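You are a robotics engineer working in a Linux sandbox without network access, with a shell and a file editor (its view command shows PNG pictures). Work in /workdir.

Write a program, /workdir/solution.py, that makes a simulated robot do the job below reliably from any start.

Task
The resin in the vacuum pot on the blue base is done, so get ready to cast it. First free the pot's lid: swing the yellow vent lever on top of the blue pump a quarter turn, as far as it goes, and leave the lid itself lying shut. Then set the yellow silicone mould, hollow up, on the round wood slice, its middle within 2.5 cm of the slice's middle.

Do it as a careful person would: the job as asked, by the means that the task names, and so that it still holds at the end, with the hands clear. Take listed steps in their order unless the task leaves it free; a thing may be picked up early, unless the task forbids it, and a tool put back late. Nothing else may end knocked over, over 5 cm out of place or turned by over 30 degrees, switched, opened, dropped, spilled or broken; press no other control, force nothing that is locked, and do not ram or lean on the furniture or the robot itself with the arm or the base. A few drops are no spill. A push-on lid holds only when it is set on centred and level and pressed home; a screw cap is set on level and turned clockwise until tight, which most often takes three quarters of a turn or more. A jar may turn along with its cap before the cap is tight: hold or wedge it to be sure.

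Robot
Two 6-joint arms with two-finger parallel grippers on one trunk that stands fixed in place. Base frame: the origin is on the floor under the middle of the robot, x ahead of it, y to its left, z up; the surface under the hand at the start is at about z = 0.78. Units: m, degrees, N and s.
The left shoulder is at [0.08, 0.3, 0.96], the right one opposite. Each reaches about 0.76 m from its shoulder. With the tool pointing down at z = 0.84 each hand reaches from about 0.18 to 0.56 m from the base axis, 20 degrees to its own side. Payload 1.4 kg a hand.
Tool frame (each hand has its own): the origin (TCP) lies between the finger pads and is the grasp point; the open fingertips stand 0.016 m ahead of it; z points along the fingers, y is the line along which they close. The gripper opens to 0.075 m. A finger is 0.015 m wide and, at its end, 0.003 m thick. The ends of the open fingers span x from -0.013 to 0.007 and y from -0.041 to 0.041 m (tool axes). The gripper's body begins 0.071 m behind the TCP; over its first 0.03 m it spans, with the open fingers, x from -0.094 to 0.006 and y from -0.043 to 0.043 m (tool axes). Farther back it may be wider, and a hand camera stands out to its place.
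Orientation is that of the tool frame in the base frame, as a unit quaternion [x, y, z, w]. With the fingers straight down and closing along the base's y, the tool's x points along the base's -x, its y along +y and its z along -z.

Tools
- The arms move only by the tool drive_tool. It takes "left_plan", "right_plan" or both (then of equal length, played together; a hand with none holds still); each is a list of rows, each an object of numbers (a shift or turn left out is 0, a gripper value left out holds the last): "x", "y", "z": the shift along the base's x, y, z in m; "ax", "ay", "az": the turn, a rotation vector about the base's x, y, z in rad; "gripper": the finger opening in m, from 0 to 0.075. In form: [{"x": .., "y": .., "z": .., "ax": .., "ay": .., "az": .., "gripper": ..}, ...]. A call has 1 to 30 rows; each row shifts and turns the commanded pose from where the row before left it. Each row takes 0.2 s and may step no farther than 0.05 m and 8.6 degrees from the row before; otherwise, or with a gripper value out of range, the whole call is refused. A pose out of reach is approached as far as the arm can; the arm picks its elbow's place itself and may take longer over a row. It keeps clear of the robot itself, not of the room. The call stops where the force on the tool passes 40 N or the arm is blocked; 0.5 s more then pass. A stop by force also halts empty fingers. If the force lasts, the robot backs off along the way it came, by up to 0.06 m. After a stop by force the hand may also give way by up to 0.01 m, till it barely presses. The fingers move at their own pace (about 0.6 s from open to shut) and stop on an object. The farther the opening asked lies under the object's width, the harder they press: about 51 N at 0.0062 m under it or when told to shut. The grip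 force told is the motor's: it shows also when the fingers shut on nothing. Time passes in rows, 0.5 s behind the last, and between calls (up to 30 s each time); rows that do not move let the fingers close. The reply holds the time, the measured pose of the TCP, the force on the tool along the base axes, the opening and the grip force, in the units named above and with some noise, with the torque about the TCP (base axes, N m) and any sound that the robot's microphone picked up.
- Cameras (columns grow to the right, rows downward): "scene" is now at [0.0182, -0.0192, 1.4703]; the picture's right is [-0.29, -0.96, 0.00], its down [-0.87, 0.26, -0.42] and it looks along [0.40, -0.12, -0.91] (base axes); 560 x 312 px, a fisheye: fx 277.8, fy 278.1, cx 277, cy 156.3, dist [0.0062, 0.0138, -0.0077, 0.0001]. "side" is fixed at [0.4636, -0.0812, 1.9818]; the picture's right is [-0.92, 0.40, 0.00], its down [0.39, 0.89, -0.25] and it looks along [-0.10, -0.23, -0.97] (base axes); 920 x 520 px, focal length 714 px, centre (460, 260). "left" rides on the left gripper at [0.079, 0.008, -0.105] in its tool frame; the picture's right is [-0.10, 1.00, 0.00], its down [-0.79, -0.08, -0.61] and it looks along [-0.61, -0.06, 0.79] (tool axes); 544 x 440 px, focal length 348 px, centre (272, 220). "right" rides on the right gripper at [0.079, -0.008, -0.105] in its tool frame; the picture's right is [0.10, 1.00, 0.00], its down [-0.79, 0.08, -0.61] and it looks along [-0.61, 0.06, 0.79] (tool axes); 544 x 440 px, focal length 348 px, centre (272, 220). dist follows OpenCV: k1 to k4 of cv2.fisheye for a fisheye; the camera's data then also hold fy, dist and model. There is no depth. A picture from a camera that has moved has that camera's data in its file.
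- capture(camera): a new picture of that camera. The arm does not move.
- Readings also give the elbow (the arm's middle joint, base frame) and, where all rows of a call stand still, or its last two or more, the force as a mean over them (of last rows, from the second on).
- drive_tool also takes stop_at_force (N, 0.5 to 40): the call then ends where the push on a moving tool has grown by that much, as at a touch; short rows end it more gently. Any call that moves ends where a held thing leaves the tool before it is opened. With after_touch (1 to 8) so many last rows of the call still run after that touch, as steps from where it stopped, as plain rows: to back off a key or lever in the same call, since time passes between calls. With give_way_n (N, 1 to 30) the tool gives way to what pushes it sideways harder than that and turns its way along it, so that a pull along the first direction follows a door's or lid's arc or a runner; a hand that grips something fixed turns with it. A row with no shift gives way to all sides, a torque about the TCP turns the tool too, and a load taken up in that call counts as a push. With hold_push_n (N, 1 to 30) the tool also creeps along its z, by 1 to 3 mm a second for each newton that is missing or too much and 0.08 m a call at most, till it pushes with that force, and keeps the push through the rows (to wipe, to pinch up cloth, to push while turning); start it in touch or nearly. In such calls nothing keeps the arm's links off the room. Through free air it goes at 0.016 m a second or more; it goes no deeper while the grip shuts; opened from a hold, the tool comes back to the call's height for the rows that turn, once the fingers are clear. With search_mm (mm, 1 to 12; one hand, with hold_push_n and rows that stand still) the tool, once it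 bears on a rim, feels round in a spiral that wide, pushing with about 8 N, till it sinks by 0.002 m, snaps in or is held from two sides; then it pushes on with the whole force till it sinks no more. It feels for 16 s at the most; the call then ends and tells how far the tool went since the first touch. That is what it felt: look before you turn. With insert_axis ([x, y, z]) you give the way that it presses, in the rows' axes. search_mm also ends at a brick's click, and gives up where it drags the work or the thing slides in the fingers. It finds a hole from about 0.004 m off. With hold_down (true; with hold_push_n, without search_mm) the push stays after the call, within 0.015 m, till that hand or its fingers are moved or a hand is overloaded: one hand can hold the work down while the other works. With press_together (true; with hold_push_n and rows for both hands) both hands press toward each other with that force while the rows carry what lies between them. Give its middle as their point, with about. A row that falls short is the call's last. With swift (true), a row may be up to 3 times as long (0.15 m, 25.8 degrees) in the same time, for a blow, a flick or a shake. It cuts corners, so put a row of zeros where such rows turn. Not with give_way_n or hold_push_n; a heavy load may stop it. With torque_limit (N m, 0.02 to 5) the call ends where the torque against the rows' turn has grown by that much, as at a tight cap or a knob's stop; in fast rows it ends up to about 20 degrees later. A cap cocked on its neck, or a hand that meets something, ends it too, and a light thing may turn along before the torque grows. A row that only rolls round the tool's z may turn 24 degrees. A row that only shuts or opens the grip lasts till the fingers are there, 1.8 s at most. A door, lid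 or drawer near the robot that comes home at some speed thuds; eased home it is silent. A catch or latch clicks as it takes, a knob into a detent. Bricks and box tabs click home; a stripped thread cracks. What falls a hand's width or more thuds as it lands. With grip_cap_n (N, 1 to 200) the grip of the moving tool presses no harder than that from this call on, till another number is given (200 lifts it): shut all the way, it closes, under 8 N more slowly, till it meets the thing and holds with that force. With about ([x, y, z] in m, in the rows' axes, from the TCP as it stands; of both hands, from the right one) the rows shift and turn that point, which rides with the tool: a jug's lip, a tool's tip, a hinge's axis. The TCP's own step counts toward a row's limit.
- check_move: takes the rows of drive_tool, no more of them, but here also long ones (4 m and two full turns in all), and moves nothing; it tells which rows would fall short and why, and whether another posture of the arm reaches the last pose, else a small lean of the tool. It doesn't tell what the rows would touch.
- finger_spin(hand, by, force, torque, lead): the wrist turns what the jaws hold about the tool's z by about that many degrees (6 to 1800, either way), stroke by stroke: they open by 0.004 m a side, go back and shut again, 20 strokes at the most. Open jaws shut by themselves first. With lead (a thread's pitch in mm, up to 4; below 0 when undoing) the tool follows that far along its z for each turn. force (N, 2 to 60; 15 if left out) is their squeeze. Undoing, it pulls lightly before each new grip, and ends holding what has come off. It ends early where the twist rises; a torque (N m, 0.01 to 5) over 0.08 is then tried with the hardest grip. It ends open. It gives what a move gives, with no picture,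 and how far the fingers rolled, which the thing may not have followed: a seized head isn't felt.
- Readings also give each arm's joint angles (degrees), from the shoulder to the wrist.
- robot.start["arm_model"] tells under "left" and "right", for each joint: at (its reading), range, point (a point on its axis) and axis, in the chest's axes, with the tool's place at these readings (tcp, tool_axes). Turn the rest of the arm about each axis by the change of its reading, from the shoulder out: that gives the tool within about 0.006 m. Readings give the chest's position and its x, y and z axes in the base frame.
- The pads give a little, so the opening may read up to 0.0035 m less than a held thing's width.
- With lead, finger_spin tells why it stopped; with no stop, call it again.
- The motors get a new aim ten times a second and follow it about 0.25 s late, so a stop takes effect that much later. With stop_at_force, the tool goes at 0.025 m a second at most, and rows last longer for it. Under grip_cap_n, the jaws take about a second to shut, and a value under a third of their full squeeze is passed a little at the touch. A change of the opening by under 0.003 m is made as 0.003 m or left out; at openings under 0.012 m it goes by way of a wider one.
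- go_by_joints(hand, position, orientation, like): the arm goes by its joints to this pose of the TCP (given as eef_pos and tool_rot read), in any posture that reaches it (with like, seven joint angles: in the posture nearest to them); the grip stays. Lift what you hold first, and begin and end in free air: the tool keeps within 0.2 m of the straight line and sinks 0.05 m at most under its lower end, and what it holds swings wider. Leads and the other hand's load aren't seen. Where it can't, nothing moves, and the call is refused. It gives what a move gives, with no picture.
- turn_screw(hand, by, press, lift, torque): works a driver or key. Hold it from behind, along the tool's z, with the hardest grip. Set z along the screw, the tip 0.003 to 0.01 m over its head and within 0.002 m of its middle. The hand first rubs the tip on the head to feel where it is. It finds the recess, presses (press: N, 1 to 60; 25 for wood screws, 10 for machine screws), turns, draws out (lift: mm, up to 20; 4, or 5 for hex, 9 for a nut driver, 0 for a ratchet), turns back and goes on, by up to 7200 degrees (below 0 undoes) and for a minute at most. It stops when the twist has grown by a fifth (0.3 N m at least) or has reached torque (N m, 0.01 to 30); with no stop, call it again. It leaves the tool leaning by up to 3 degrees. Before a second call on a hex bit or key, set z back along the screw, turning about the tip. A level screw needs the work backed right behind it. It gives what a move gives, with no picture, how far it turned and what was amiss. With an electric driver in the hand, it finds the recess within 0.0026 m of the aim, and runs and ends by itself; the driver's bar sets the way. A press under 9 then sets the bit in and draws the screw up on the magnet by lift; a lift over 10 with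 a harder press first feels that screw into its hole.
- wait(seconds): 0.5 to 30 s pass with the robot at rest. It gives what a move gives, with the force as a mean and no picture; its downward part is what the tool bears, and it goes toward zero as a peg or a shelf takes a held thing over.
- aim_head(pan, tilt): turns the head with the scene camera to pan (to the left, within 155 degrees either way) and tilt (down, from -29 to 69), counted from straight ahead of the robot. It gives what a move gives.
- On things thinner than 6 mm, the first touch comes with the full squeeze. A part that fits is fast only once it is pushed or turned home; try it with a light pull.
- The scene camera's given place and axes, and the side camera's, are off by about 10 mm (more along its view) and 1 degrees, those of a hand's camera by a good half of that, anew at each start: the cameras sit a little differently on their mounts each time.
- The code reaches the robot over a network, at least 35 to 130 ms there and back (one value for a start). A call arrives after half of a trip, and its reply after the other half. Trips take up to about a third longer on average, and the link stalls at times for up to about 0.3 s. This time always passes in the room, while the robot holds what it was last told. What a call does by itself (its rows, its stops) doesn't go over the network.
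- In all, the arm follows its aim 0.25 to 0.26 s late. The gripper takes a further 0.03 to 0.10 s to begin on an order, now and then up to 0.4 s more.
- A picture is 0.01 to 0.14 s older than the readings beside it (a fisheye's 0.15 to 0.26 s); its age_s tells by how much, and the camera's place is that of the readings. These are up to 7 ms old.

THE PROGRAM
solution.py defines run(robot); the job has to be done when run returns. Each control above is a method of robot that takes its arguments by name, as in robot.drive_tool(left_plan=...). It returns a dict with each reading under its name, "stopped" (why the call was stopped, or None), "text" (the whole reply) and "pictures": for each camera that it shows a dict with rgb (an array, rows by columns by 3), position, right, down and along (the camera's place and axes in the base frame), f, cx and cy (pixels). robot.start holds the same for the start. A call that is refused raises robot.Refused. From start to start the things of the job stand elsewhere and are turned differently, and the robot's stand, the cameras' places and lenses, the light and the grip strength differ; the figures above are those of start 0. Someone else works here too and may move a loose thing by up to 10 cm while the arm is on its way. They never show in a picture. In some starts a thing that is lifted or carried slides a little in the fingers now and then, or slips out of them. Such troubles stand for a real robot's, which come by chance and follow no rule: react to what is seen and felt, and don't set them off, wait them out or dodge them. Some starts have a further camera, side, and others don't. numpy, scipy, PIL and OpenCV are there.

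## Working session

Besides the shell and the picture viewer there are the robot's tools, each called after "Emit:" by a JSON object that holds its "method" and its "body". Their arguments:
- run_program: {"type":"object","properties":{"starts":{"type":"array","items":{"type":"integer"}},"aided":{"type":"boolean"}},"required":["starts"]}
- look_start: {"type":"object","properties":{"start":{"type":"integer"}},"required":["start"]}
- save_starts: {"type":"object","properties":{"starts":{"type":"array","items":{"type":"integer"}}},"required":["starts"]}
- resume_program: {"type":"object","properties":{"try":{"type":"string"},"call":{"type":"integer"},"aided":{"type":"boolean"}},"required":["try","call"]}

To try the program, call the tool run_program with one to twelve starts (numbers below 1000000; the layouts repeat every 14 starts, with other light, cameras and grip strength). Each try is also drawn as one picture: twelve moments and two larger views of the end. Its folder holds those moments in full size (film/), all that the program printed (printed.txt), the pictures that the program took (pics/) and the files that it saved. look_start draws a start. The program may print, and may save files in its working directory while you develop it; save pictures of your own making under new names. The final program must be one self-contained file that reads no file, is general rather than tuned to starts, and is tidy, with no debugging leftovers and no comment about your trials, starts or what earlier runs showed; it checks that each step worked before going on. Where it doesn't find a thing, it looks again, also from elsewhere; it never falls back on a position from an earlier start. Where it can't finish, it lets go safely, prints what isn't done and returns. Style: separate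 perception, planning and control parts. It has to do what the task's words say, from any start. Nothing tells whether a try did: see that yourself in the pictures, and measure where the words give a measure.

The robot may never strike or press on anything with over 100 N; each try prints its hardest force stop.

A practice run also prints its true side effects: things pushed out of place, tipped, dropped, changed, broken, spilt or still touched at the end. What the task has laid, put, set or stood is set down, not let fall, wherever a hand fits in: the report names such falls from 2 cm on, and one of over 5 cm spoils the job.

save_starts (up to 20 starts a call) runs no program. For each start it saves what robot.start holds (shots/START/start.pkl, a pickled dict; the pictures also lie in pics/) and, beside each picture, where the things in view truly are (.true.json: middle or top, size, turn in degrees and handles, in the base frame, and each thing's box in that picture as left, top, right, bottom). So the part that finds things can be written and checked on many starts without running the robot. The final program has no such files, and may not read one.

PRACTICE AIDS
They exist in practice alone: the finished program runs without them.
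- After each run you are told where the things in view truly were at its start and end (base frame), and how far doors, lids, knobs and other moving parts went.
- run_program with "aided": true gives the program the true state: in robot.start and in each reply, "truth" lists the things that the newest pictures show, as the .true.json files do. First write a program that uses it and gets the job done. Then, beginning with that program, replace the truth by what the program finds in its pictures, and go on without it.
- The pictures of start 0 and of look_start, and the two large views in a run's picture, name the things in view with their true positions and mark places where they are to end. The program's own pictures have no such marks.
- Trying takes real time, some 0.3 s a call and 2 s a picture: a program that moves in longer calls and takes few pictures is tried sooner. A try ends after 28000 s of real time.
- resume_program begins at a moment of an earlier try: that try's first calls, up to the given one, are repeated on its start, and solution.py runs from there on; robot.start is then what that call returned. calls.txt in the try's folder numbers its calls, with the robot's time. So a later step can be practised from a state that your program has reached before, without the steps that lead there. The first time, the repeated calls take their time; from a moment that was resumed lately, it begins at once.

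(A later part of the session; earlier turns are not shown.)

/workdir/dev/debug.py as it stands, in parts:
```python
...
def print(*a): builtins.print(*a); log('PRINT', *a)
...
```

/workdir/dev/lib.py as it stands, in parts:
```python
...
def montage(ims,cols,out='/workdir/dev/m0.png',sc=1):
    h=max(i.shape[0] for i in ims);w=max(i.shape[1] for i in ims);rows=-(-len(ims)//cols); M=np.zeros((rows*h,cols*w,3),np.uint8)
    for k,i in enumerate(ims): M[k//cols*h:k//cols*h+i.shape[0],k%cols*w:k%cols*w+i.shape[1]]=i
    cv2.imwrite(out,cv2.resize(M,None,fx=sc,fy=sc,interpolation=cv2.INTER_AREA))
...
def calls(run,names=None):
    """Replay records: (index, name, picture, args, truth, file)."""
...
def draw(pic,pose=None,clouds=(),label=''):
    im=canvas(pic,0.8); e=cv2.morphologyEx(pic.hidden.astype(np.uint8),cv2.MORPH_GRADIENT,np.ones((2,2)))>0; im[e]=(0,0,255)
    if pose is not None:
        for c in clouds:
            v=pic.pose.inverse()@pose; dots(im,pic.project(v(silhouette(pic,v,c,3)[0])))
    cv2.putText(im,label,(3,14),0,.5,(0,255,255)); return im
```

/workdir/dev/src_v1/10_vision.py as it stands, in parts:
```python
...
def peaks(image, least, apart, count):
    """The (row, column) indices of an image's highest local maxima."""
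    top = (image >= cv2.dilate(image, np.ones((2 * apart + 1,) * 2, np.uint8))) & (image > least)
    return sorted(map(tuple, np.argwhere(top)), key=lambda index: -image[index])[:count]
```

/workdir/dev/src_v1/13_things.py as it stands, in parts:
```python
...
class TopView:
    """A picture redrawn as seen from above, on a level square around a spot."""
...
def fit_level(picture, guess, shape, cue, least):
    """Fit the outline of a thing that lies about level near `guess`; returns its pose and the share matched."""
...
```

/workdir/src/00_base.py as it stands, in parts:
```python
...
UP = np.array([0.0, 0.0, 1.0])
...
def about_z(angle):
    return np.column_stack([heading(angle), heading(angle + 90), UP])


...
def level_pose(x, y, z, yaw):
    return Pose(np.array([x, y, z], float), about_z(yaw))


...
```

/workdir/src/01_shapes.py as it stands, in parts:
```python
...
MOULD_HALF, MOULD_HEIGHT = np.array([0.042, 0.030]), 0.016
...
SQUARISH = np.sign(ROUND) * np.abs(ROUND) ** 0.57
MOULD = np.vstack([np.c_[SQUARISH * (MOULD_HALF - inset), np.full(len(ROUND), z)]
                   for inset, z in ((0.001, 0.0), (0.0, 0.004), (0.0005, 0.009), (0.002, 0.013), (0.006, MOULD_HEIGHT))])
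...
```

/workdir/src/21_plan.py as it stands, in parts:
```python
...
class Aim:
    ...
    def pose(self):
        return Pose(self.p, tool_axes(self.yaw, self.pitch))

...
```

```bash
cd /workdir && cat > dev/t_tilt.py <<'E'
from lib import *
ims=[]
for run in sys.argv[1:]:
    for n,name,pic,args,T,f in calls(run,['find_mould']):
        m=T['yellow silicone mould']
        if pic.doubt==3 and m['tilt']>8:
            near,half=args
            top = TopView(pic, near + UP * MOULD_HEIGHT / 2, half); yaws = np.arange(0, 180, 15)
            match = np.array([top.match(pic.yellow, (SQUARISH[::3] * MOULD_HALF) @ about_z(yaw)[:2, :2].T, 0.006, [0.007]) for yaw in yaws])
            row,column=peaks(match.max(axis=0), 0.1, 10, 4)[0]
            guess = level_pose(*top.points[row, column, :2], near[2], yaws[np.argmax(match[:, row, column])])
            out=[]
            for doubt in (3,15):
                pic.doubt=doubt; pose,share=fit_level(pic,guess,MOULD,pic.yellow,0.15); out.append(f'{doubt}: share {share:.2f} tilt {np.degrees(pose.R[:2,2]).round(0)} p {(pose((0,0,.008))*1000).round(0)}')
            print(run,n,m['centre'],m['tilt'],f'peak {match.max():.2f}',*out)
            if len(ims)<12 and (n<62): ims.append(draw(pic,pose,[MOULD],f'{run} {n}'))
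montage(ims,4,sc=.6)
E
python dev/t_tilt.py 021_start1 021_start0 021_start3 021_start11 | cut -c1-220
```

```text
021_start1 37 [0.32, 0.279, 0.8] 17 peak 0.52 3: share 0.82 tilt [-0. -0.] p [317. 283. 813.] 15: share 0.88 tilt [-2. -7.] p [318. 285. 813.]
021_start1 39 [0.32, 0.279, 0.8] 17 peak 0.51 3: share 0.82 tilt [-0. -1.] p [317. 283. 814.] 15: share 0.88 tilt [-3. -8.] p [318. 285. 814.]
021_start1 50 [0.32, 0.279, 0.8] 17 peak 0.98 3: share 0.62 tilt [ 2. -0.] p [311. 282. 792.] 15: share 0.95 tilt [ 12. -19.] p [315. 285. 801.]
021_start1 54 [0.32, 0.279, 0.8] 17 peak 0.93 3: share 0.53 tilt [ 3. -0.] p [319. 274. 786.] 15: share 0.96 tilt [ 11. -18.] p [318. 282. 800.]
021_start1 56 [0.32, 0.279, 0.8] 17 peak 0.93 3: share 0.53 tilt [ 3. -0.] p [319. 274. 786.] 15: share 0.96 tilt [ 11. -18.] p [318. 282. 800.]
021_start1 67 [0.32, 0.279, 0.8] 17 peak 0.98 3: share 0.64 tilt [1. 0.] p [311. 283. 792.] 15: share 0.95 tilt [ 12. -18.] p [315. 285. 801.]
021_start1 71 [0.32, 0.279, 0.8] 17 peak 0.92 3: share 0.50 tilt [ 3. -1.] p [320. 274. 785.] 15: share 0.96 tilt [ 11. -18.] p [318. 282. 800.]
021_start1 73 [0.32, 0.279, 0.8] 17 peak 0.93 3: share 0.51 tilt [ 3. -1.] p [320. 274. 785.] 15: share 0.96 tilt [ 11. -18.] p [318. 282. 800.]
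021_start1 84 [0.32, 0.279, 0.8] 17 peak 0.97 3: share 0.64 tilt [ 2. -0.] p [311. 282. 791.] 15: share 0.95 tilt [ 12. -19.] p [315. 285. 801.]
021_start1 88 [0.32, 0.279, 0.8] 17 peak 0.93 3: share 0.54 tilt [ 3. -0.] p [319. 275. 786.] 15: share 0.96 tilt [ 11. -19.] p [318. 282. 800.]
021_start1 90 [0.32, 0.279, 0.8] 17 peak 0.93 3: share 0.54 tilt [ 3. -0.] p [319. 275. 786.] 15: share 0.96 tilt [ 11. -18.] p [318. 282. 800.]
021_start1 101 [0.32, 0.279, 0.8] 17 peak 0.98 3: share 0.63 tilt [ 2. -0.] p [311. 282. 791.] 15: share 0.95 tilt [ 12. -19.] p [314. 285. 801.]
021_start1 105 [0.32, 0.279, 0.8] 17 peak 0.93 3: share 0.53 tilt [ 3. -0.] p [319. 274. 786.] 15: share 0.97 tilt [ 11. -19.] p [318. 282. 800.]
021_start1 107 [0.32, 0.279, 0.8] 17 peak 0.92 3: share 0.53 tilt [ 3. -0.] p [319. 274. 785.] 15: share 0.96 tilt [ 11. -19.] p [318. 282. 800.]
021_start1 118 [0.32, 0.279, 0.8] 17 peak 0.98 3: share 0.60 tilt [ 2. -0.] p [311. 282. 792.] 15: share 0.96 tilt [ 12. -19.] p [314. 285. 802.]
021_start1 120 [0.32, 0.279, 0.8] 17 peak 0.98 3: share 0.60 tilt [ 2. -0.] p [311. 282. 792.] 15: share 0.96 tilt [ 12. -19.] p [314. 285. 801.]
021_start1 130 [0.32, 0.279, 0.8] 17 peak 0.98 3: share 0.61 tilt [ 2. -0.] p [311. 283. 792.] 15: share 0.96 tilt [ 12. -19.] p [314. 285. 802.]
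021_start1 134 [0.32, 0.279, 0.8] 17 peak 0.92 3: share 0.53 tilt [ 3. -0.] p [319. 274. 786.] 15: share 0.96 tilt [ 11. -19.] p [318. 282. 800.]
021_start1 136 [0.32, 0.279, 0.8] 17 peak 0.92 3: share 0.53 tilt [ 3. -1.] p [319. 275. 786.] 15: share 0.96 tilt [ 11. -18.] p [318. 282. 800.]
021_start1 147 [0.32, 0.279, 0.8] 17 peak 0.97 3: share 0.64 tilt [ 2. -0.] p [311. 283. 792.] 15: share 0.95 tilt [ 12. -19.] p [315. 285. 801.]
021_start1 151 [0.32, 0.279, 0.8] 17 peak 0.93 3: share 0.53 tilt [ 3. -0.] p [319. 275. 786.] 15: share 0.97 tilt [ 11. -18.] p [318. 282. 800.]
021_start1 153 [0.32, 0.279, 0.8] 17 peak 0.93 3: share 0.53 tilt [ 3. -0.] p [319. 275. 786.] 15: share 0.97 tilt [ 11. -18.] p [318. 282. 800.]
021_start1 164 [0.32, 0.279, 0.8] 17 peak 0.98 3: share 0.62 tilt [ 2. -0.] p [311. 283. 792.] 15: share 0.95 tilt [ 12. -19.] p [314. 285. 801.]
021_start1 168 [0.32, 0.279, 0.8] 17 peak 0.94 3: share 0.53 tilt [ 3. -0.] p [319. 274. 786.] 15: share 0.97 tilt [ 11. -19.] p [318. 282. 800.]
021_start1 170 [0.32, 0.279, 0.8] 17 peak 0.94 3: share 0.54 tilt [ 3. -0.] p [319. 274. 786.] 15: share 0.97 tilt [ 11. -19.] p [318. 282. 800.]
021_start0 39 [0.378, -0.185, 0.8] 24 peak 0.66 3: share 0.40 tilt [-0.  1.] p [ 378. -202.  814.] 15: share 0.49 tilt [-14.  22.] p [ 379. -202.  818.]
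021_start0 41 [0.378, -0.185, 0.8] 24 peak 0.66 3: share 0.40 tilt [-0.  1.] p [ 378. -202.  814.] 15: share 0.49 tilt [-14.  22.] p [ 379. -202.  818.]
021_start0 52 [0.373, -0.175, 0.796] 19 peak 1.00 3: share 0.89 tilt [-3.  1.] p [ 379. -176.  791.] 15: share 0.95 tilt [-9. 10.] p [ 378. -175.  793.]
021_start0 56 [0.373, -0.175, 0.796] 19 peak 0.95 3: share 0.87 tilt [-3.  2.] p [ 378. -173.  791.] 15: share 0.94 tilt [-7. 15.] p [ 376. -173.  795.]
021_start3 40 [0.25, 0.152, 0.799] 17 peak 0.75 3: share 0.96 tilt [ 2. -2.] p [247. 152. 795.] 15: share 1.00 tilt [ 10. -19.] p [242. 151. 809.]
021_start3 51 [0.253, 0.145, 0.797] 17 peak 0.98 3: share 0.60 tilt [ 1. -2.] p [252. 149. 791.] 15: share 0.93 tilt [ 11. -18.] p [252. 150. 801.]
021_start3 53 [0.253, 0.145, 0.797] 17 peak 0.98 3: share 0.61 tilt [ 1. -2.] p [252. 149. 791.] 15: share 0.93 tilt [ 11. -18.] p [252. 150. 801.]
021_start3 57 [0.253, 0.145, 0.797] 17 peak 0.97 3: share 0.68 tilt [ 1. -1.] p [254. 149. 790.] 15: share 0.93 tilt [ 10. -18.] p [255. 151. 801.]
021_start11 42 [0.317, -0.23, 0.801] 20 peak 0.84 3: share 0.75 tilt [-1.  0.] p [ 318. -235.  802.] 15: share 1.00 tilt [-21.  12.] p [ 321. -235.  818.]
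021_start11 55 [0.299, -0.229, 0.796] 18 peak 0.93 3: share 0.92 tilt [-1.  1.] p [ 296. -232.  796.] 15: share 0.99 tilt [-8.  6.] p [ 295. -231.  795.]
021_start11 59 [0.299, -0.229, 0.796] 18 peak 0.95 3: share 0.85 tilt [-3.  3.] p [ 296. -227.  798.] 15: share 0.92 tilt [-14.   6.] p [ 295. -228.  796.]
```

View /workdir/dev/m0.png

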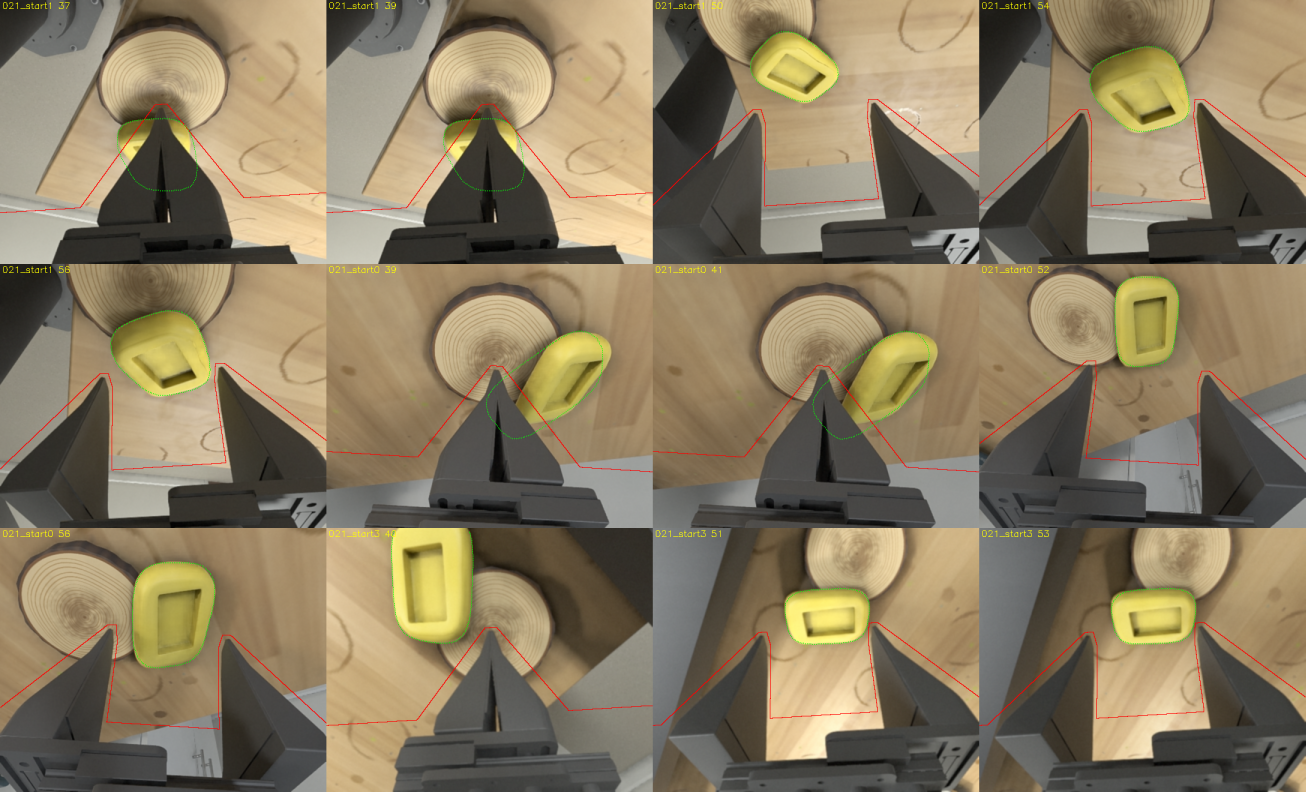

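```bash
cd /workdir; wc -l src/*.py; cat build.sh fb.sh; cat src/00_base.py src/01_shapes.py src/10_vision.py
```

```text
  112 src/00_base.py
   45 src/01_shapes.py
  191 src/10_vision.py
   32 src/11_fingers.py
   67 src/12_pump.py
  148 src/13_things.py
   51 src/20_arm.py
  209 src/21_plan.py
  116 src/30_arm.py
  327 src/31_job.py
 1298 total
#!/bin/bash
cd /workdir; cat src/*.py > solution.py; [ "$1" = dev ] && cat dev/debug.py >> solution.py; python -m py_compile solution.py && wc -l solution.py
#!/bin/bash
cd /workdir; ./build.sh dev; echo "MODE, RANGE = '$1', (${2:-0.04}, ${3:-0.09})" >> solution.py; cat dev/fault.py >> solution.py
"""Vent the vacuum pot, then set the silicone mould on the wood slice.

The file has four parts: shapes and geometry, perception (model fits in the head
and hand cameras), planning (reach and clearance), and control (the job itself).
Lengths are in metres and angles in degrees unless noted.
"""
import contextlib
import copy
import itertools
from dataclasses import dataclass, replace

import cv2
import numpy as np
from scipy.spatial.transform import Rotation

# ---------------------------------------------------------------------------
# Shapes and geometry
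# ---------------------------------------------------------------------------

UP = np.array([0.0, 0.0, 1.0])
TABLE_Z = 0.78


def first(results):
    """The first result that is not None, if any."""
    return next((result for result in results if result is not None), None)


def unit(v):
    v = np.asarray(v, float)
    return v / np.linalg.norm(v, axis=-1, keepdims=True)


def wrap(angle, period=360.0):
    return (angle + period / 2) % period - period / 2


def heading(angle):
    """The level unit vector at this azimuth."""
    return np.array([np.cos(np.radians(angle)), np.sin(np.radians(angle)), 0.0])


def azimuth(v):
    return np.degrees(np.arctan2(v[1], v[0]))


def about_z(angle):
    return np.column_stack([heading(angle), heading(angle + 90), UP])


def turn(rotation_vector):
    """The matrix of a rotation vector given in degrees."""
    return cv2.Rodrigues(np.radians(np.asarray(rotation_vector, float)))[0]


def turn_between(start, end):
    """The rotation vector, in degrees, that takes one orientation to the other."""
    return Rotation.from_matrix(end @ start.T).as_rotvec(degrees=True)


def tool_axes(yaw, pitch):
    """The tool points along azimuth yaw, pitch below level; its jaws close level."""
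    z = heading(yaw) * np.cos(np.radians(pitch)) - UP * np.sin(np.radians(pitch))
    y = heading(yaw + 90)
    return np.column_stack([np.cross(y, z), y, z])


@dataclass(frozen=True)
class Pose:
    """A frame: its origin and its axes (as columns) in a parent frame."""
    p: np.ndarray
    R: np.ndarray

    def __call__(self, points):
        return np.asarray(points, float) @ self.R.T + self.p

    def __matmul__(self, other):
        return Pose(self(other.p), self.R @ other.R)

    def inverse(self):
        return Pose(-self.R.T @ self.p, self.R.T)

    def shifted(self, shift):
        return Pose(self.p + shift, self.R)

    @property
    def yaw(self):
        return azimuth(self.R[:, 0])


def level_pose(x, y, z, yaw):
    return Pose(np.array([x, y, z], float), about_z(yaw))


def offset(one, other):
    """The level distance between two frames."""
    return np.linalg.norm((one.p - other.p)[:2])


def rounded_box(low, high, radius, slabs=2):
    """Points whose convex hull is a box with rounded edges."""
    low, high = np.array(low) + radius, np.array(high) - radius
    corners = list(itertools.product(np.linspace(low[0], high[0], slabs), *zip(low[1:], high[1:])))
    ball = unit([d for d in itertools.product((-1, -0.45, 0, 0.45, 1), repeat=3) if max(map(abs, d)) == 1])
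    return (np.array(corners)[:, None] + radius * ball).reshape(-1, 3)


def cylinder(x, y, radius, bottom, top, sides=48):
    """Points whose convex hull is an upright cylinder."""
    ring = np.array([radius * heading(a) + [x, y, 0] for a in np.arange(sides) * 360 / sides])
    return np.vstack([ring + UP * bottom, ring + UP * top])

# The pump's frame: origin on the table under the lever's pivot, x toward the pump's
# back, y toward the pot.  The shut lever points along -y and opens clockwise to -x.
BODY_BOX = ((-0.0598, -0.0549, 0.03), (0.159, 0.0549, 0.15))
PLINTH_BOX = ((-0.07, -0.06, 0.0), (0.17, 0.27, 0.03))
POT_BOX = ((-0.045, 0.065, 0.03), (0.17, 0.255, 0.22))
LEVER_REACH, LEVER_TAIL, LEVER_HALF_WIDTH, LEVER_Z = 0.0418, 0.0078, 0.0058, 0.179
LEVER_TRAVEL, LEVER_ANGLES = 90.0, (0, 30, 60, 90)
BODY = rounded_box(*BODY_BOX, 0.008, slabs=5)
PLINTH = rounded_box(*PLINTH_BOX, 0.004)
POT = cylinder(0.05, 0.16, 0.085, 0.03, 0.175)
GAUGE = cylinder(0.0, 0.112, 0.028, -0.0688, -0.0598)[:, [2, 0, 1]]
LEVER = rounded_box((-LEVER_TAIL, -LEVER_HALF_WIDTH, LEVER_Z - 0.0077),
                    (LEVER_REACH, LEVER_HALF_WIDTH, LEVER_Z + 0.0077), 0.0025)

# The mould's and the slice's frames lie in the middle of their undersides; the mould's x runs along it.
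MOULD_HALF, MOULD_HEIGHT = np.array([0.042, 0.030]), 0.016
SLICE_RADIUS, FACE_RADIUS, SLICE_HEIGHT = 0.0475, 0.0445, 0.014
ROUND = np.array([heading(a)[:2] for a in np.arange(0, 360, 6)])
SQUARISH = np.sign(ROUND) * np.abs(ROUND) ** 0.57
MOULD = np.vstack([np.c_[SQUARISH * (MOULD_HALF - inset), np.full(len(ROUND), z)]
                   for inset, z in ((0.001, 0.0), (0.0, 0.004), (0.0005, 0.009), (0.002, 0.013), (0.006, MOULD_HEIGHT))])
RIM, HOLLOW = SQUARISH * (MOULD_HALF - 0.009), SQUARISH * [0.021, 0.011]
FACE = cylinder(0, 0, FACE_RADIUS, SLICE_HEIGHT, SLICE_HEIGHT)

# The outline of the open +y finger as its hand's camera sees it, in the tool frame.
OPEN = 0.075
FINGER_OUTLINE = np.array([(0.006, 0.0512, -0.025), (0.006, 0.045, -0.0106), (0.006, 0.0399, 0.016),
                           (0.006, 0.0375, 0.016), (-0.0045, 0.0375, 0.0155), (-0.0334, 0.0375, -0.0256)])
# Outer points of the hand in the tool frame: fingertips, finger roots, palm, motor and camera.
HAND = np.array([point for xs, ys, zs in (((-0.005, 0.006), (-0.04, 0.04), (0.016,)),
                                          ((-0.06, 0.006), (-0.07, 0.07), (-0.06,)),
                                          ((-0.094, -0.044, 0.006), (-0.055, 0.055), (-0.07, -0.1)),
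                                          ((-0.08, -0.01), (-0.035, 0.035), (-0.17,)),
                                          ((0.065, 0.1), (-0.022, 0.022), (-0.13, -0.095)))
                 for point in itertools.product(xs, ys, zs)])
# The plate that the arms stand on and their shoulders, in the chest's frame.
TRUNK_BOXES = (((-0.1, -0.435, -0.13), (0.165, 0.435, -0.07)),
               ((0.03, 0.25, -0.07), (0.13, 0.35, 0.04)), ((0.03, -0.35, -0.07), (0.13, -0.25, 0.04)))


def lever_frame(angle):
    """The lever's frame in the pump's, opened by this angle."""
    return level_pose(0, 0, 0, -90 - angle)


# ---------------------------------------------------------------------------
# Perception
# ---------------------------------------------------------------------------

class Picture:
    """A picture with its camera: pose (x right, y down, z along) and lens.

    `doubt` is how many degrees the camera's pose may be off; `hidden` marks covered pixels.
    """

    def __init__(self, data):
        self.rgb = cv2.GaussianBlur(np.asarray(data["rgb"], np.float32), (0, 0), 0.7)
        axes = np.column_stack([data["right"], data["down"], data["along"]])
        self.pose = Pose(np.array(data["position"], float), Rotation.from_matrix(axes).as_matrix())
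        self.focal = np.array([data["f"], data.get("fy", data["f"])], float)
        self.centre = np.array([data["cx"], data["cy"]], float) - 0.5
        self.dist = np.array(data["dist"], float) if data.get("model") == "fisheye" else None
        self.size = np.array(self.rgb.shape[1::-1])
        red, green, blue = np.log(np.moveaxis(self.rgb, 2, 0) + 10)
        self.light = (red + green + blue) / 3
        self.blue = blue - red
        self.yellow = green - blue - 0.5 * np.abs(red - green)
        self.doubt, self.hidden = 1.0, np.zeros(red.shape, bool)

    def _bend(self, angle):
        return angle * np.polyval(np.r_[self.dist[::-1], 1], angle ** 2)

    def project(self, points):
        """The pixels of points given in the camera's frame."""
        side, depth = points[..., :2], points[..., 2:]
        if self.dist is None:
            return side / np.maximum(depth, 1e-4) * self.focal + self.centre
        off_axis = np.linalg.norm(side, axis=-1, keepdims=True) + 1e-9
        bent = self._bend(np.minimum(np.arctan2(off_axis, depth), 1.5))
        return side / off_axis * bent * self.focal + self.centre

    def ray(self, pixel):
        """The direction, in the camera's frame, in which a pixel looks."""
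        side = (np.asarray(pixel, float) - self.centre) / self.focal
        if self.dist is None:
            return unit(np.r_[side, 1])
        angles = np.linspace(0, 1.4, 141)
        bent = np.linalg.norm(side) + 1e-9
        angle = np.interp(bent, self._bend(angles), angles)
        return np.r_[side / bent * np.sin(angle), np.cos(angle)]

    def shows(self, pixels, margin=4):
        return np.all((pixels > margin) & (pixels < self.size - 1 - margin), axis=-1)

    def mask(self, *clouds):
        """The pixels covered by convex shapes given in the camera's frame."""
        mask = np.zeros(self.light.shape, np.uint8)
        for cloud in clouds:
            cloud = cloud[cloud[:, 2] > 0.015]
            if len(cloud) > 2:
                hull = cv2.convexHull(np.round(self.project(cloud) * 8).astype(np.int32))
                cv2.fillConvexPoly(mask, hull, 1, shift=3)
        return mask > 0

    def without(self, covered):
        """The same picture with more pixels hidden."""
        other = copy.copy(self)
        other.hidden = self.hidden | covered
        return other


def sample(image, pixels):
    pixels = np.asarray(pixels, np.float32)
    return cv2.remap(image, pixels[..., 0], pixels[..., 1], cv2.INTER_LINEAR, borderMode=cv2.BORDER_REPLICATE)


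def trace(picture, corners, spacing):
    """Evenly spaced points along a polyline, with its left-hand normals in the picture."""
    pixels = picture.project(corners)
    steps = np.diff(pixels, axis=0)
    lengths = np.linalg.norm(steps, axis=1) + 1e-9
    ends = np.cumsum(lengths)
    along = np.arange(spacing / 2, ends[-1], spacing)
    index = np.searchsorted(ends, along)
    share = 1 - (ends[index] - along) / lengths[index]
    near, far = corners[index], corners[index + 1]
    share = share * near[:, 2] / (share * near[:, 2] + (1 - share) * far[:, 2])
    normals = steps[index][:, ::-1] * [1, -1] / lengths[index, None]
    return near + share[:, None] * (far - near), normals


def silhouette(picture, placed, cloud, spacing):
    """Points on a convex shape's outline (in its own frame) and their outward normals."""
    points = placed(cloud)
    points = points[points[:, 2] > 0.015]
    if len(points) < 3:
        return np.zeros((0, 3)), np.zeros((0, 2))
    hull = cv2.convexHull(picture.project(points).astype(np.float32), returnPoints=False).ravel()
    points, normals = trace(picture, points[np.r_[hull, hull[0]]], spacing)
    seen = picture.shows(picture.project(points))
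    return placed.inverse()(points[seen]), normals[seen]


def behind_box(points, eye, box):
    """Which points a box hides from the eye."""
    rays = points - eye + 1e-9
    low, high = (np.array(box[0]) + 0.001 - eye) / rays, (np.array(box[1]) - 0.001 - eye) / rays
    enter, leave = np.minimum(low, high).max(axis=1), np.maximum(low, high).min(axis=1)
    return (enter < leave) & (enter < 0.97) & (leave > 0)


def find_edges(picture, cue, least, pixels, normals, reach):
    """Search along each normal for the place where the cue drops by at least `least`.

    Returns the pixels found, set on the nearest colour edge, and which searches succeeded.
    """
    offsets = np.arange(-reach - 2, reach + 3)
    profile = sample(cue, pixels[:, None] + offsets[:, None] * normals[:, None])
    drop = profile[:, :-4] - profile[:, 4:]
    best = np.argmax(np.minimum(drop, 3 * least + 0.3 * drop) * np.exp(-0.5 * (offsets[2:-2] / reach) ** 2), axis=1)
    rows = np.arange(len(pixels))
    found = pixels + offsets[2:-2][best, None] * normals
    near = np.arange(-3, 3.1, 0.5)
    colours = sample(picture.rgb, found[:, None] + near[:, None] * normals[:, None])
    change = np.linalg.norm(colours[:, 2:] - colours[:, :-2], axis=2) * np.exp(-0.5 * (near[1:-1] / 2.5) ** 2)
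    weight = np.maximum(change - 0.6 * change.max(axis=1, keepdims=True), 0) + 1e-9
    found = found + (weight @ near[1:-1] / weight.sum(axis=1))[:, None] * normals
    return found, drop[rows, best] > least


@dataclass
class Contour:
    """One part's outline for a fit: `place` maps the parameters to its pose in the camera."""
    name: str
    place: object
    points: np.ndarray
    normals: np.ndarray
    cue: np.ndarray
    least: float

    def only(self, keep):
        return replace(self, points=self.points[keep], normals=self.normals[keep])


@dataclass
class Fit:
    """The fitted parameters, and for each part how many outline points matched, of how many."""
    x: np.ndarray
    matched: dict
    tried: dict

    def share(self, name):
        return self.matched.get(name, 0) / max(self.tried.get(name, 0), 8)


def fit_contours(picture, contours, start, prior, spread, reaches, grain=1.5):
    """Move a model's parameters until its contours lie on the picture's edges.

    `contours(x)` lists the model's contours; `prior` and `spread` say what x is expected
    to be; an edge within `grain` pixels of its contour is a match.
    """
    x, spread = np.array(start, float), np.array(spread, float)
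    matched, tried = {}, {}
    for reach in reaches:
        parts, matched, tried = [], {}, {}
        for contour in contours(x):
            if len(contour.points):
                u, v = picture.project(contour.place(x)(contour.points)).round().astype(int).T
                contour = contour.only(~picture.hidden[np.clip(v, 0, picture.size[1] - 1), np.clip(u, 0, picture.size[0] - 1)])
            if len(contour.points):
                pixels = picture.project(contour.place(x)(contour.points))
                edges, good = find_edges(picture, contour.cue, contour.least, pixels, contour.normals, reach)
                parts.append((contour.only(good), edges[good]))
                tried[contour.name] = len(good)
        if not parts:
            break

        def misses(x, parts=parts):
            return [np.sum((picture.project(c.place(x)(c.points)) - edges) * c.normals, axis=1) for c, edges in parts]

        error = np.concatenate(misses(x))
        slope = np.column_stack([(np.concatenate(misses(x + 0.01 * step)) - error) / 0.01 for step in np.diag(spread)])
        step, scale = np.zeros(len(x)), max(grain / 2, reach / 4)
        for _ in range(6):
            weight = 0.25 / scale ** 2 / (1 + ((error + slope @ step) / scale) ** 2)
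            step = -np.linalg.solve(slope.T * weight @ slope + np.eye(len(x)),
                                    slope.T * weight @ error + (x - prior) / spread)
        x = x + step * spread
        matched = {c.name: int(np.sum(np.abs(miss) < grain)) for (c, _), miss in zip(parts, misses(x))}
    return Fit(x, matched, tried)


def peaks(image, least, apart, count):
    """The (row, column) indices of an image's highest local maxima."""
    top = (image >= cv2.dilate(image, np.ones((2 * apart + 1,) * 2, np.uint8))) & (image > least)
    return sorted(map(tuple, np.argwhere(top)), key=lambda index: -image[index])[:count]
```

```bash
cd /workdir; cat src/11_fingers.py src/12_pump.py src/13_things.py
```

```text
def locate_tool(picture, nominal):
    """The tool's true pose in its own camera, from the outlines of the open fingers."""
    def place(x):
        return Pose(nominal.p + x[:3], turn(x[3:]) @ nominal.R)

    def contours(x):
        found = []
        for name, corners in (("plus", FINGER_OUTLINE[::-1]), ("minus", FINGER_OUTLINE * [1, -1, 1])):
            points, normals = trace(picture, place(x)(corners), 2.5)
            found.append(Contour(name, place, place(x).inverse()(points), normals, -picture.light, 0.06))
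        return found

    shifts = np.array(list(itertools.product(np.arange(-18, 19), np.arange(-18, 19), np.arange(-20, 21, 4)))) / 1000
    score = -40 * np.linalg.norm(shifts, axis=1) ** 2
    for contour in contours(np.zeros(6)):
        pixels = picture.project(nominal(contour.points[::2]) + shifts[:, None])
        normals = 2 * contour.normals[::2]
        drop = sample(contour.cue, pixels - normals) - sample(contour.cue, pixels + normals)
        score += np.clip(drop, -0.05, 0.2).mean(axis=1)
    fit = fit_contours(picture, contours, np.r_[shifts[np.argmax(score)], 0, 0, 0], np.zeros(6),
                       [0.006, 0.006, 0.006, 0.6, 0.6, 0.6], (4, 3, 3))
    return place(fit.x), min(fit.share("plus"), fit.share("minus"))


def gripper_mask(picture, tool, gap=OPEN):
    """The pixels that the gripper covers in its own camera."""
    finger = np.vstack([FINGER_OUTLINE, (0.006, 0.07, -0.06), (-0.06, 0.0375, -0.06)]) - [0, (OPEN - gap) / 2, 0]
    palm = np.array(list(itertools.product((-0.094, 0.008), (-0.09, 0.09), (-0.08, -0.058))))
    mask = picture.mask(tool(finger), tool(finger * [1, -1, 1]), tool(palm))
    return cv2.dilate(mask.astype(np.uint8), np.ones((9, 9), np.uint8)) > 0


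def glancing(points, eye):
    """Which points lie on the body's front or top where the eye sees that too flatly to show its colour."""
    sight = unit(eye - points)
    front = (points[:, 0] < BODY_BOX[0][0] + 0.008) & (-0.2 < sight[:, 0]) & (sight[:, 0] < 0.04)
    top = (points[:, 2] > BODY_BOX[1][2] - 0.008) & (-0.04 < sight[:, 2]) & (sight[:, 2] < 0.2)
    return front | top


def pump_contours(picture, place, angle, spacing):
    """The outlines of the pump's body, gauge and lever that the camera can see.

    `place(x)` is the pump's pose in the camera and `angle(x)` the lever's opening.
    """
    def place_lever(x):
        return place(x) @ lever_frame(angle(x))

    def contours(x):
        eye = place(x).inverse().p
        body = Contour("body", place, *silhouette(picture, place(x), BODY, spacing), picture.blue, 0.12)
        body = body.only((body.points[:, 2] > BODY_BOX[0][2] + 0.012) & ~behind_box(body.points, eye, POT_BOX)
                         & ~glancing(body.points, eye))
        gauge = Contour("gauge", place, *silhouette(picture, place(x), GAUGE, spacing), -picture.blue, 0.12)
        face = eye + (gauge.points - eye) * ((BODY_BOX[0][0] - eye[0]) / (gauge.points[:, :1] - eye[0]))
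        gauge = gauge.only((eye[0] < -0.07) & (np.abs(face[:, 1]) < 0.05) & (face[:, 2] < 0.148) & ~glancing(face, eye))
        lever = Contour("lever", place_lever, *silhouette(picture, place_lever(x), LEVER, spacing / 2),
                        picture.yellow + 0.5 * picture.light * (eye[2] > LEVER_Z + 0.03), 0.2)
        lever = lever.only(~behind_box(lever_frame(angle(x))(lever.points), eye, BODY_BOX))
        return [body, gauge, lever]
    return contours


def yellow_spots(picture, size, count):
    """The pixels where patches about this many pixels wide stand out most in yellow."""
    yellow = np.maximum(picture.yellow, np.percentile(picture.yellow, 25))
    spots = cv2.GaussianBlur(yellow, (0, 0), size / 3) - cv2.GaussianBlur(yellow, (0, 0), size * 1.5)
    return [np.array(index[::-1], float) for index in peaks(spots, 0.08, int(size * 2), count)]


def fit_pump_close(picture, tip, guess, angles, slack):
    """The pump's pose and the lever's angle from a hand camera, or None.

    `guess` is the pump's expected pose, good to about `slack` near the point `tip`;
    `angles` are the lever's likely angles.
    """
    view = picture.pose.inverse()

    def place(x):
        spin = turn(x[3:6])
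        return view @ Pose(tip + spin @ (guess.p - tip) + x[:3], spin @ guess.R)

    contours = pump_contours(picture, place, lambda x: x[6], 6)
    spread = [slack] * 3 + [min(slack * 250, 5)] * 3 + [15 if len(angles) > 1 else 2]
    fits = []
    for angle in angles:
        prior = np.r_[np.zeros(6), angle]
        middle = (view @ guess @ lever_frame(angle))(LEVER.mean(axis=0))
        distance = np.linalg.norm(middle)
        spots = yellow_spots(picture, 0.014 * picture.focal[0] / distance, 3)
        shifts = [picture.pose.R @ (picture.ray(pixel) * distance - middle) for pixel in spots]
        for shift in [np.zeros(3)] + [s for s in shifts if 0.004 < np.linalg.norm(s) < 4 * slack]:
            fits.append(fit_contours(picture, contours, np.r_[shift, 0, 0, 0, angle], prior, spread,
                                     (24, 16, 12, 8, 5, 4, 3)))
    best = max(fits, key=lambda fit: sum(fit.matched.values()))
    lever, body = best.share("lever") > 0.45, best.matched.get("body", 0) + best.matched.get("gauge", 0)
    if not (lever and body >= 15 if len(angles) > 1 else lever or body >= 60):
        return None
    return picture.pose @ place(best.x), np.clip(best.x[6], 0, LEVER_TRAVEL)

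def find_pump(picture, angle):
    """The pump's pose on the table from a distant picture, or None; its lever stands near `angle`.

    Each yellow spot is tried as the lever, with the blue body and plinth turned around it.
    """
    view = picture.pose.inverse()
    middle = lever_frame(angle)(LEVER.mean(axis=0))
    blue = np.clip(picture.blue - np.median(picture.blue), 0, 0.6)

    def score(pose):
        body, plinth, pot = (picture.mask((view @ pose)(cloud)) for cloud in (BODY, PLINTH, POT))
        painted = body | plinth & ~pot
        around = (cv2.dilate((painted | pot).astype(np.uint8), np.ones((9, 9), np.uint8)) > 0) & ~painted
        return blue[painted].sum() / (painted.sum() + 200) - blue[around].sum() / (around.sum() + 1)

    guesses = []
    for pixel in yellow_spots(picture, 0.014 * picture.focal[0], 20):
        ray = picture.pose.R @ picture.ray(pixel)
        spot = picture.pose.p + ray * (TABLE_Z + LEVER_Z - picture.pose.p[2]) / min(ray[2], -1e-3)
        if np.linalg.norm(spot[:2]) < 1.2:
            guesses += [Pose(spot - about_z(yaw) @ middle, about_z(yaw)) for yaw in range(0, 360, 8)]

    found = []
    for guess in sorted(guesses, key=score, reverse=True)[:6]:
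        def place(x, guess=guess):
            """Shift and turn on the table, with the camera's own error in height and tilt."""
            tilt = Pose(np.zeros(3), turn(view.R @ [x[5], x[6], 0]))
            return tilt @ view @ level_pose(*(guess.p + x[:3]), guess.yaw + x[3])

        fit = fit_contours(picture, pump_contours(picture, place, lambda x: angle + x[4], 3), np.zeros(7),
                           np.zeros(7), [0.05, 0.05, 0.01, 15, 8, 1.0, 1.0], (8, 6, 5, 4, 3, 3, 3))
        whole = picture.shows(picture.project(place(fit.x)(BODY))).all()
        if whole and min(fit.share("body"), fit.share("lever")) > 0.55 and score(picture.pose @ place(fit.x)) > 0.05:
            found.append((sum(fit.matched.values()),
                          level_pose(*(guess.p[:2] + fit.x[:2]), TABLE_Z, guess.yaw + fit.x[3])))
    return max(found, key=lambda item: item[0])[1] if found else None


class TopView:
    """A picture redrawn as seen from above, on a level square around a spot."""
    STEP, PAD = 0.0025, 30

    def __init__(self, picture, middle, half):
        steps = np.arange(-half, half, self.STEP)
        self.points = middle + np.dstack([*np.meshgrid(steps, steps), np.zeros((len(steps),) * 2)])
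        seen = picture.pose.inverse()(self.points)
        self.pixels = picture.project(seen)
        covered = sample(picture.hidden.astype(np.float32), self.pixels) > 0
        self.valid = picture.shows(self.pixels, 1) & (seen[..., 2] > 0.02) & ~covered

    def match(self, cue, outline, inside, outside):
        """For each spot, how clearly the cue drops across an outline laid there (up to 1)."""
        image = np.where(self.valid, cv2.GaussianBlur(sample(cue, self.pixels), (0, 0), 0.6), np.nan)
        padded = np.pad(image, self.PAD, constant_values=np.nan)

        def at(offset):
            u, v = self.PAD + np.round(offset / self.STEP).astype(int)
            return padded[v:v + len(image), u:u + len(image)]

        drops = np.array([at(point - inside * out) - np.fmin.reduce([at(point + step * out) for step in outside])
                          for point, out in zip(outline, unit(outline))])
        seen = np.sum(np.isfinite(drops), axis=0)
        return np.nansum(np.clip(drops / 0.4, -1, 1), axis=0) / (0.85 * np.maximum(seen, len(outline) / 3) + 0.15 * len(outline))


def fit_level(picture, guess, shape, cue, least):
    """Fit the outline of a thing that lies about level near `guess`; returns its pose and the share matched."""
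    start = picture.pose.inverse() @ guess
    scale = picture.focal[0] / np.linalg.norm(start.p)

    def place(x):
        return start @ Pose(x[:3], turn([x[3], x[4], 0]) @ about_z(x[5]))

    def contours(x):
        return [Contour("outline", place, *silhouette(picture, place(x), shape, max(2.0, 0.003 * scale)), cue, least)]

    reaches = [max(3, int(scale * reach)) for reach in (0.01, 0.007, 0.005, 0.004, 0.003)]
    fit = fit_contours(picture, contours, np.zeros(6), np.zeros(6),
                       [0.02, 0.02, 0.012, picture.doubt, picture.doubt, 15], reaches, max(1.5, 0.0016 * scale))
    return picture.pose @ place(fit.x), fit.share("outline")


def shades(picture, cue, pose, outline, z):
    """A cue's values along a level outline in a thing's frame; NaN where that is not in view."""
    pixels = picture.project((picture.pose.inverse() @ pose)(np.c_[outline, np.full(len(outline), z)]))[None]
    seen = picture.shows(pixels, 1) & (sample(picture.hidden.astype(np.float32), pixels) == 0)
    return np.where(seen, sample(cue, pixels), np.nan)


def middling(values):
    """The median of the values that are known."""
    return np.nanmedian(values) if np.isfinite(values).any() else np.nan


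def find_mould(picture, near, half):
    """The mould's pose, or None, searching a square of half-width `half` around `near`."""
    top = TopView(picture, near + UP * MOULD_HEIGHT / 2, half)
    yaws = np.arange(0, 180, 15)
    match = np.array([top.match(picture.yellow, (SQUARISH[::3] * MOULD_HALF) @ about_z(yaw)[:2, :2].T, 0.006, [0.007])
                      for yaw in yaws])
    for row, column in peaks(match.max(axis=0), 0.6, 10, 4):
        guess = level_pose(*top.points[row, column, :2], near[2], yaws[np.argmax(match[:, row, column])])
        pose, share = fit_level(picture, guess, MOULD, picture.yellow, 0.15)
        if share > 0.6 and middling(shades(picture, picture.yellow, pose, RIM, MOULD_HEIGHT)) > 0.45:
            return pose
    return None


def find_slice(picture, near, half, mould):
    """The slice's pose, or None, searching a square of half-width `half` around `near`.

    It is a light wooden disc with a dark heart and dark bark; the mould may cover part of it.
    """
    picture = picture.without(picture.mask((picture.pose.inverse() @ mould)(MOULD * [1.03, 1.03, 1])))
    top = TopView(picture, near + UP * SLICE_HEIGHT, half)
    match = top.match(picture.light, ROUND[::2] * FACE_RADIUS, 0.007, [-0.001, 0.002, 0.005, 0.008])
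    neutral = np.percentile(picture.blue, 90)
    for row, column in peaks(match, 0.35, 10, 8):
        pose, share = fit_level(picture, level_pose(*top.points[row, column, :2], near[2], 0), FACE, picture.light, 0.12)

        def ring(cue, radius, pose=pose):
            return middling(shades(picture, cue, pose, ROUND * radius, SLICE_HEIGHT))

        wooden = ring(picture.blue, 0.038) < neutral - 0.25 and abs(
            ring(picture.yellow, 0.038) - ring(picture.yellow, 0.07)) < 0.2
        pale_heart = ring(picture.light, 0.033) - ring(picture.light, 0.006) < 0.12
        if share > 0.85 and wooden and not pale_heart:
            return pose
    return None


def shows_hollow(picture, mould):
    """Whether the mould's upper side has a hollow, which is darker along its walls than the rim."""
    rim, hollow = (shades(picture, picture.light, mould, outline, MOULD_HEIGHT) for outline in (RIM, HOLLOW))
    return middling(rim - hollow) > 0.03


def upright(pose, about):
    """A pose seen through a slightly tilted camera, turned level about a point of the hand."""
    tilt = turn(np.degrees(np.cross(pose.R[:, 2], UP)))
    return level_pose(*(about + tilt @ (pose.p - about)), azimuth(tilt @ pose.R[:, 0]))


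def resting(picture, pose, z):
    """A pose seen from afar, slid along the line of sight to the height at which it must lie."""
    eye = picture.pose.p
    return level_pose(*(eye + (pose.p - eye) * (z - eye[2]) / (pose.p[2] - eye[2])), pose.yaw)
```

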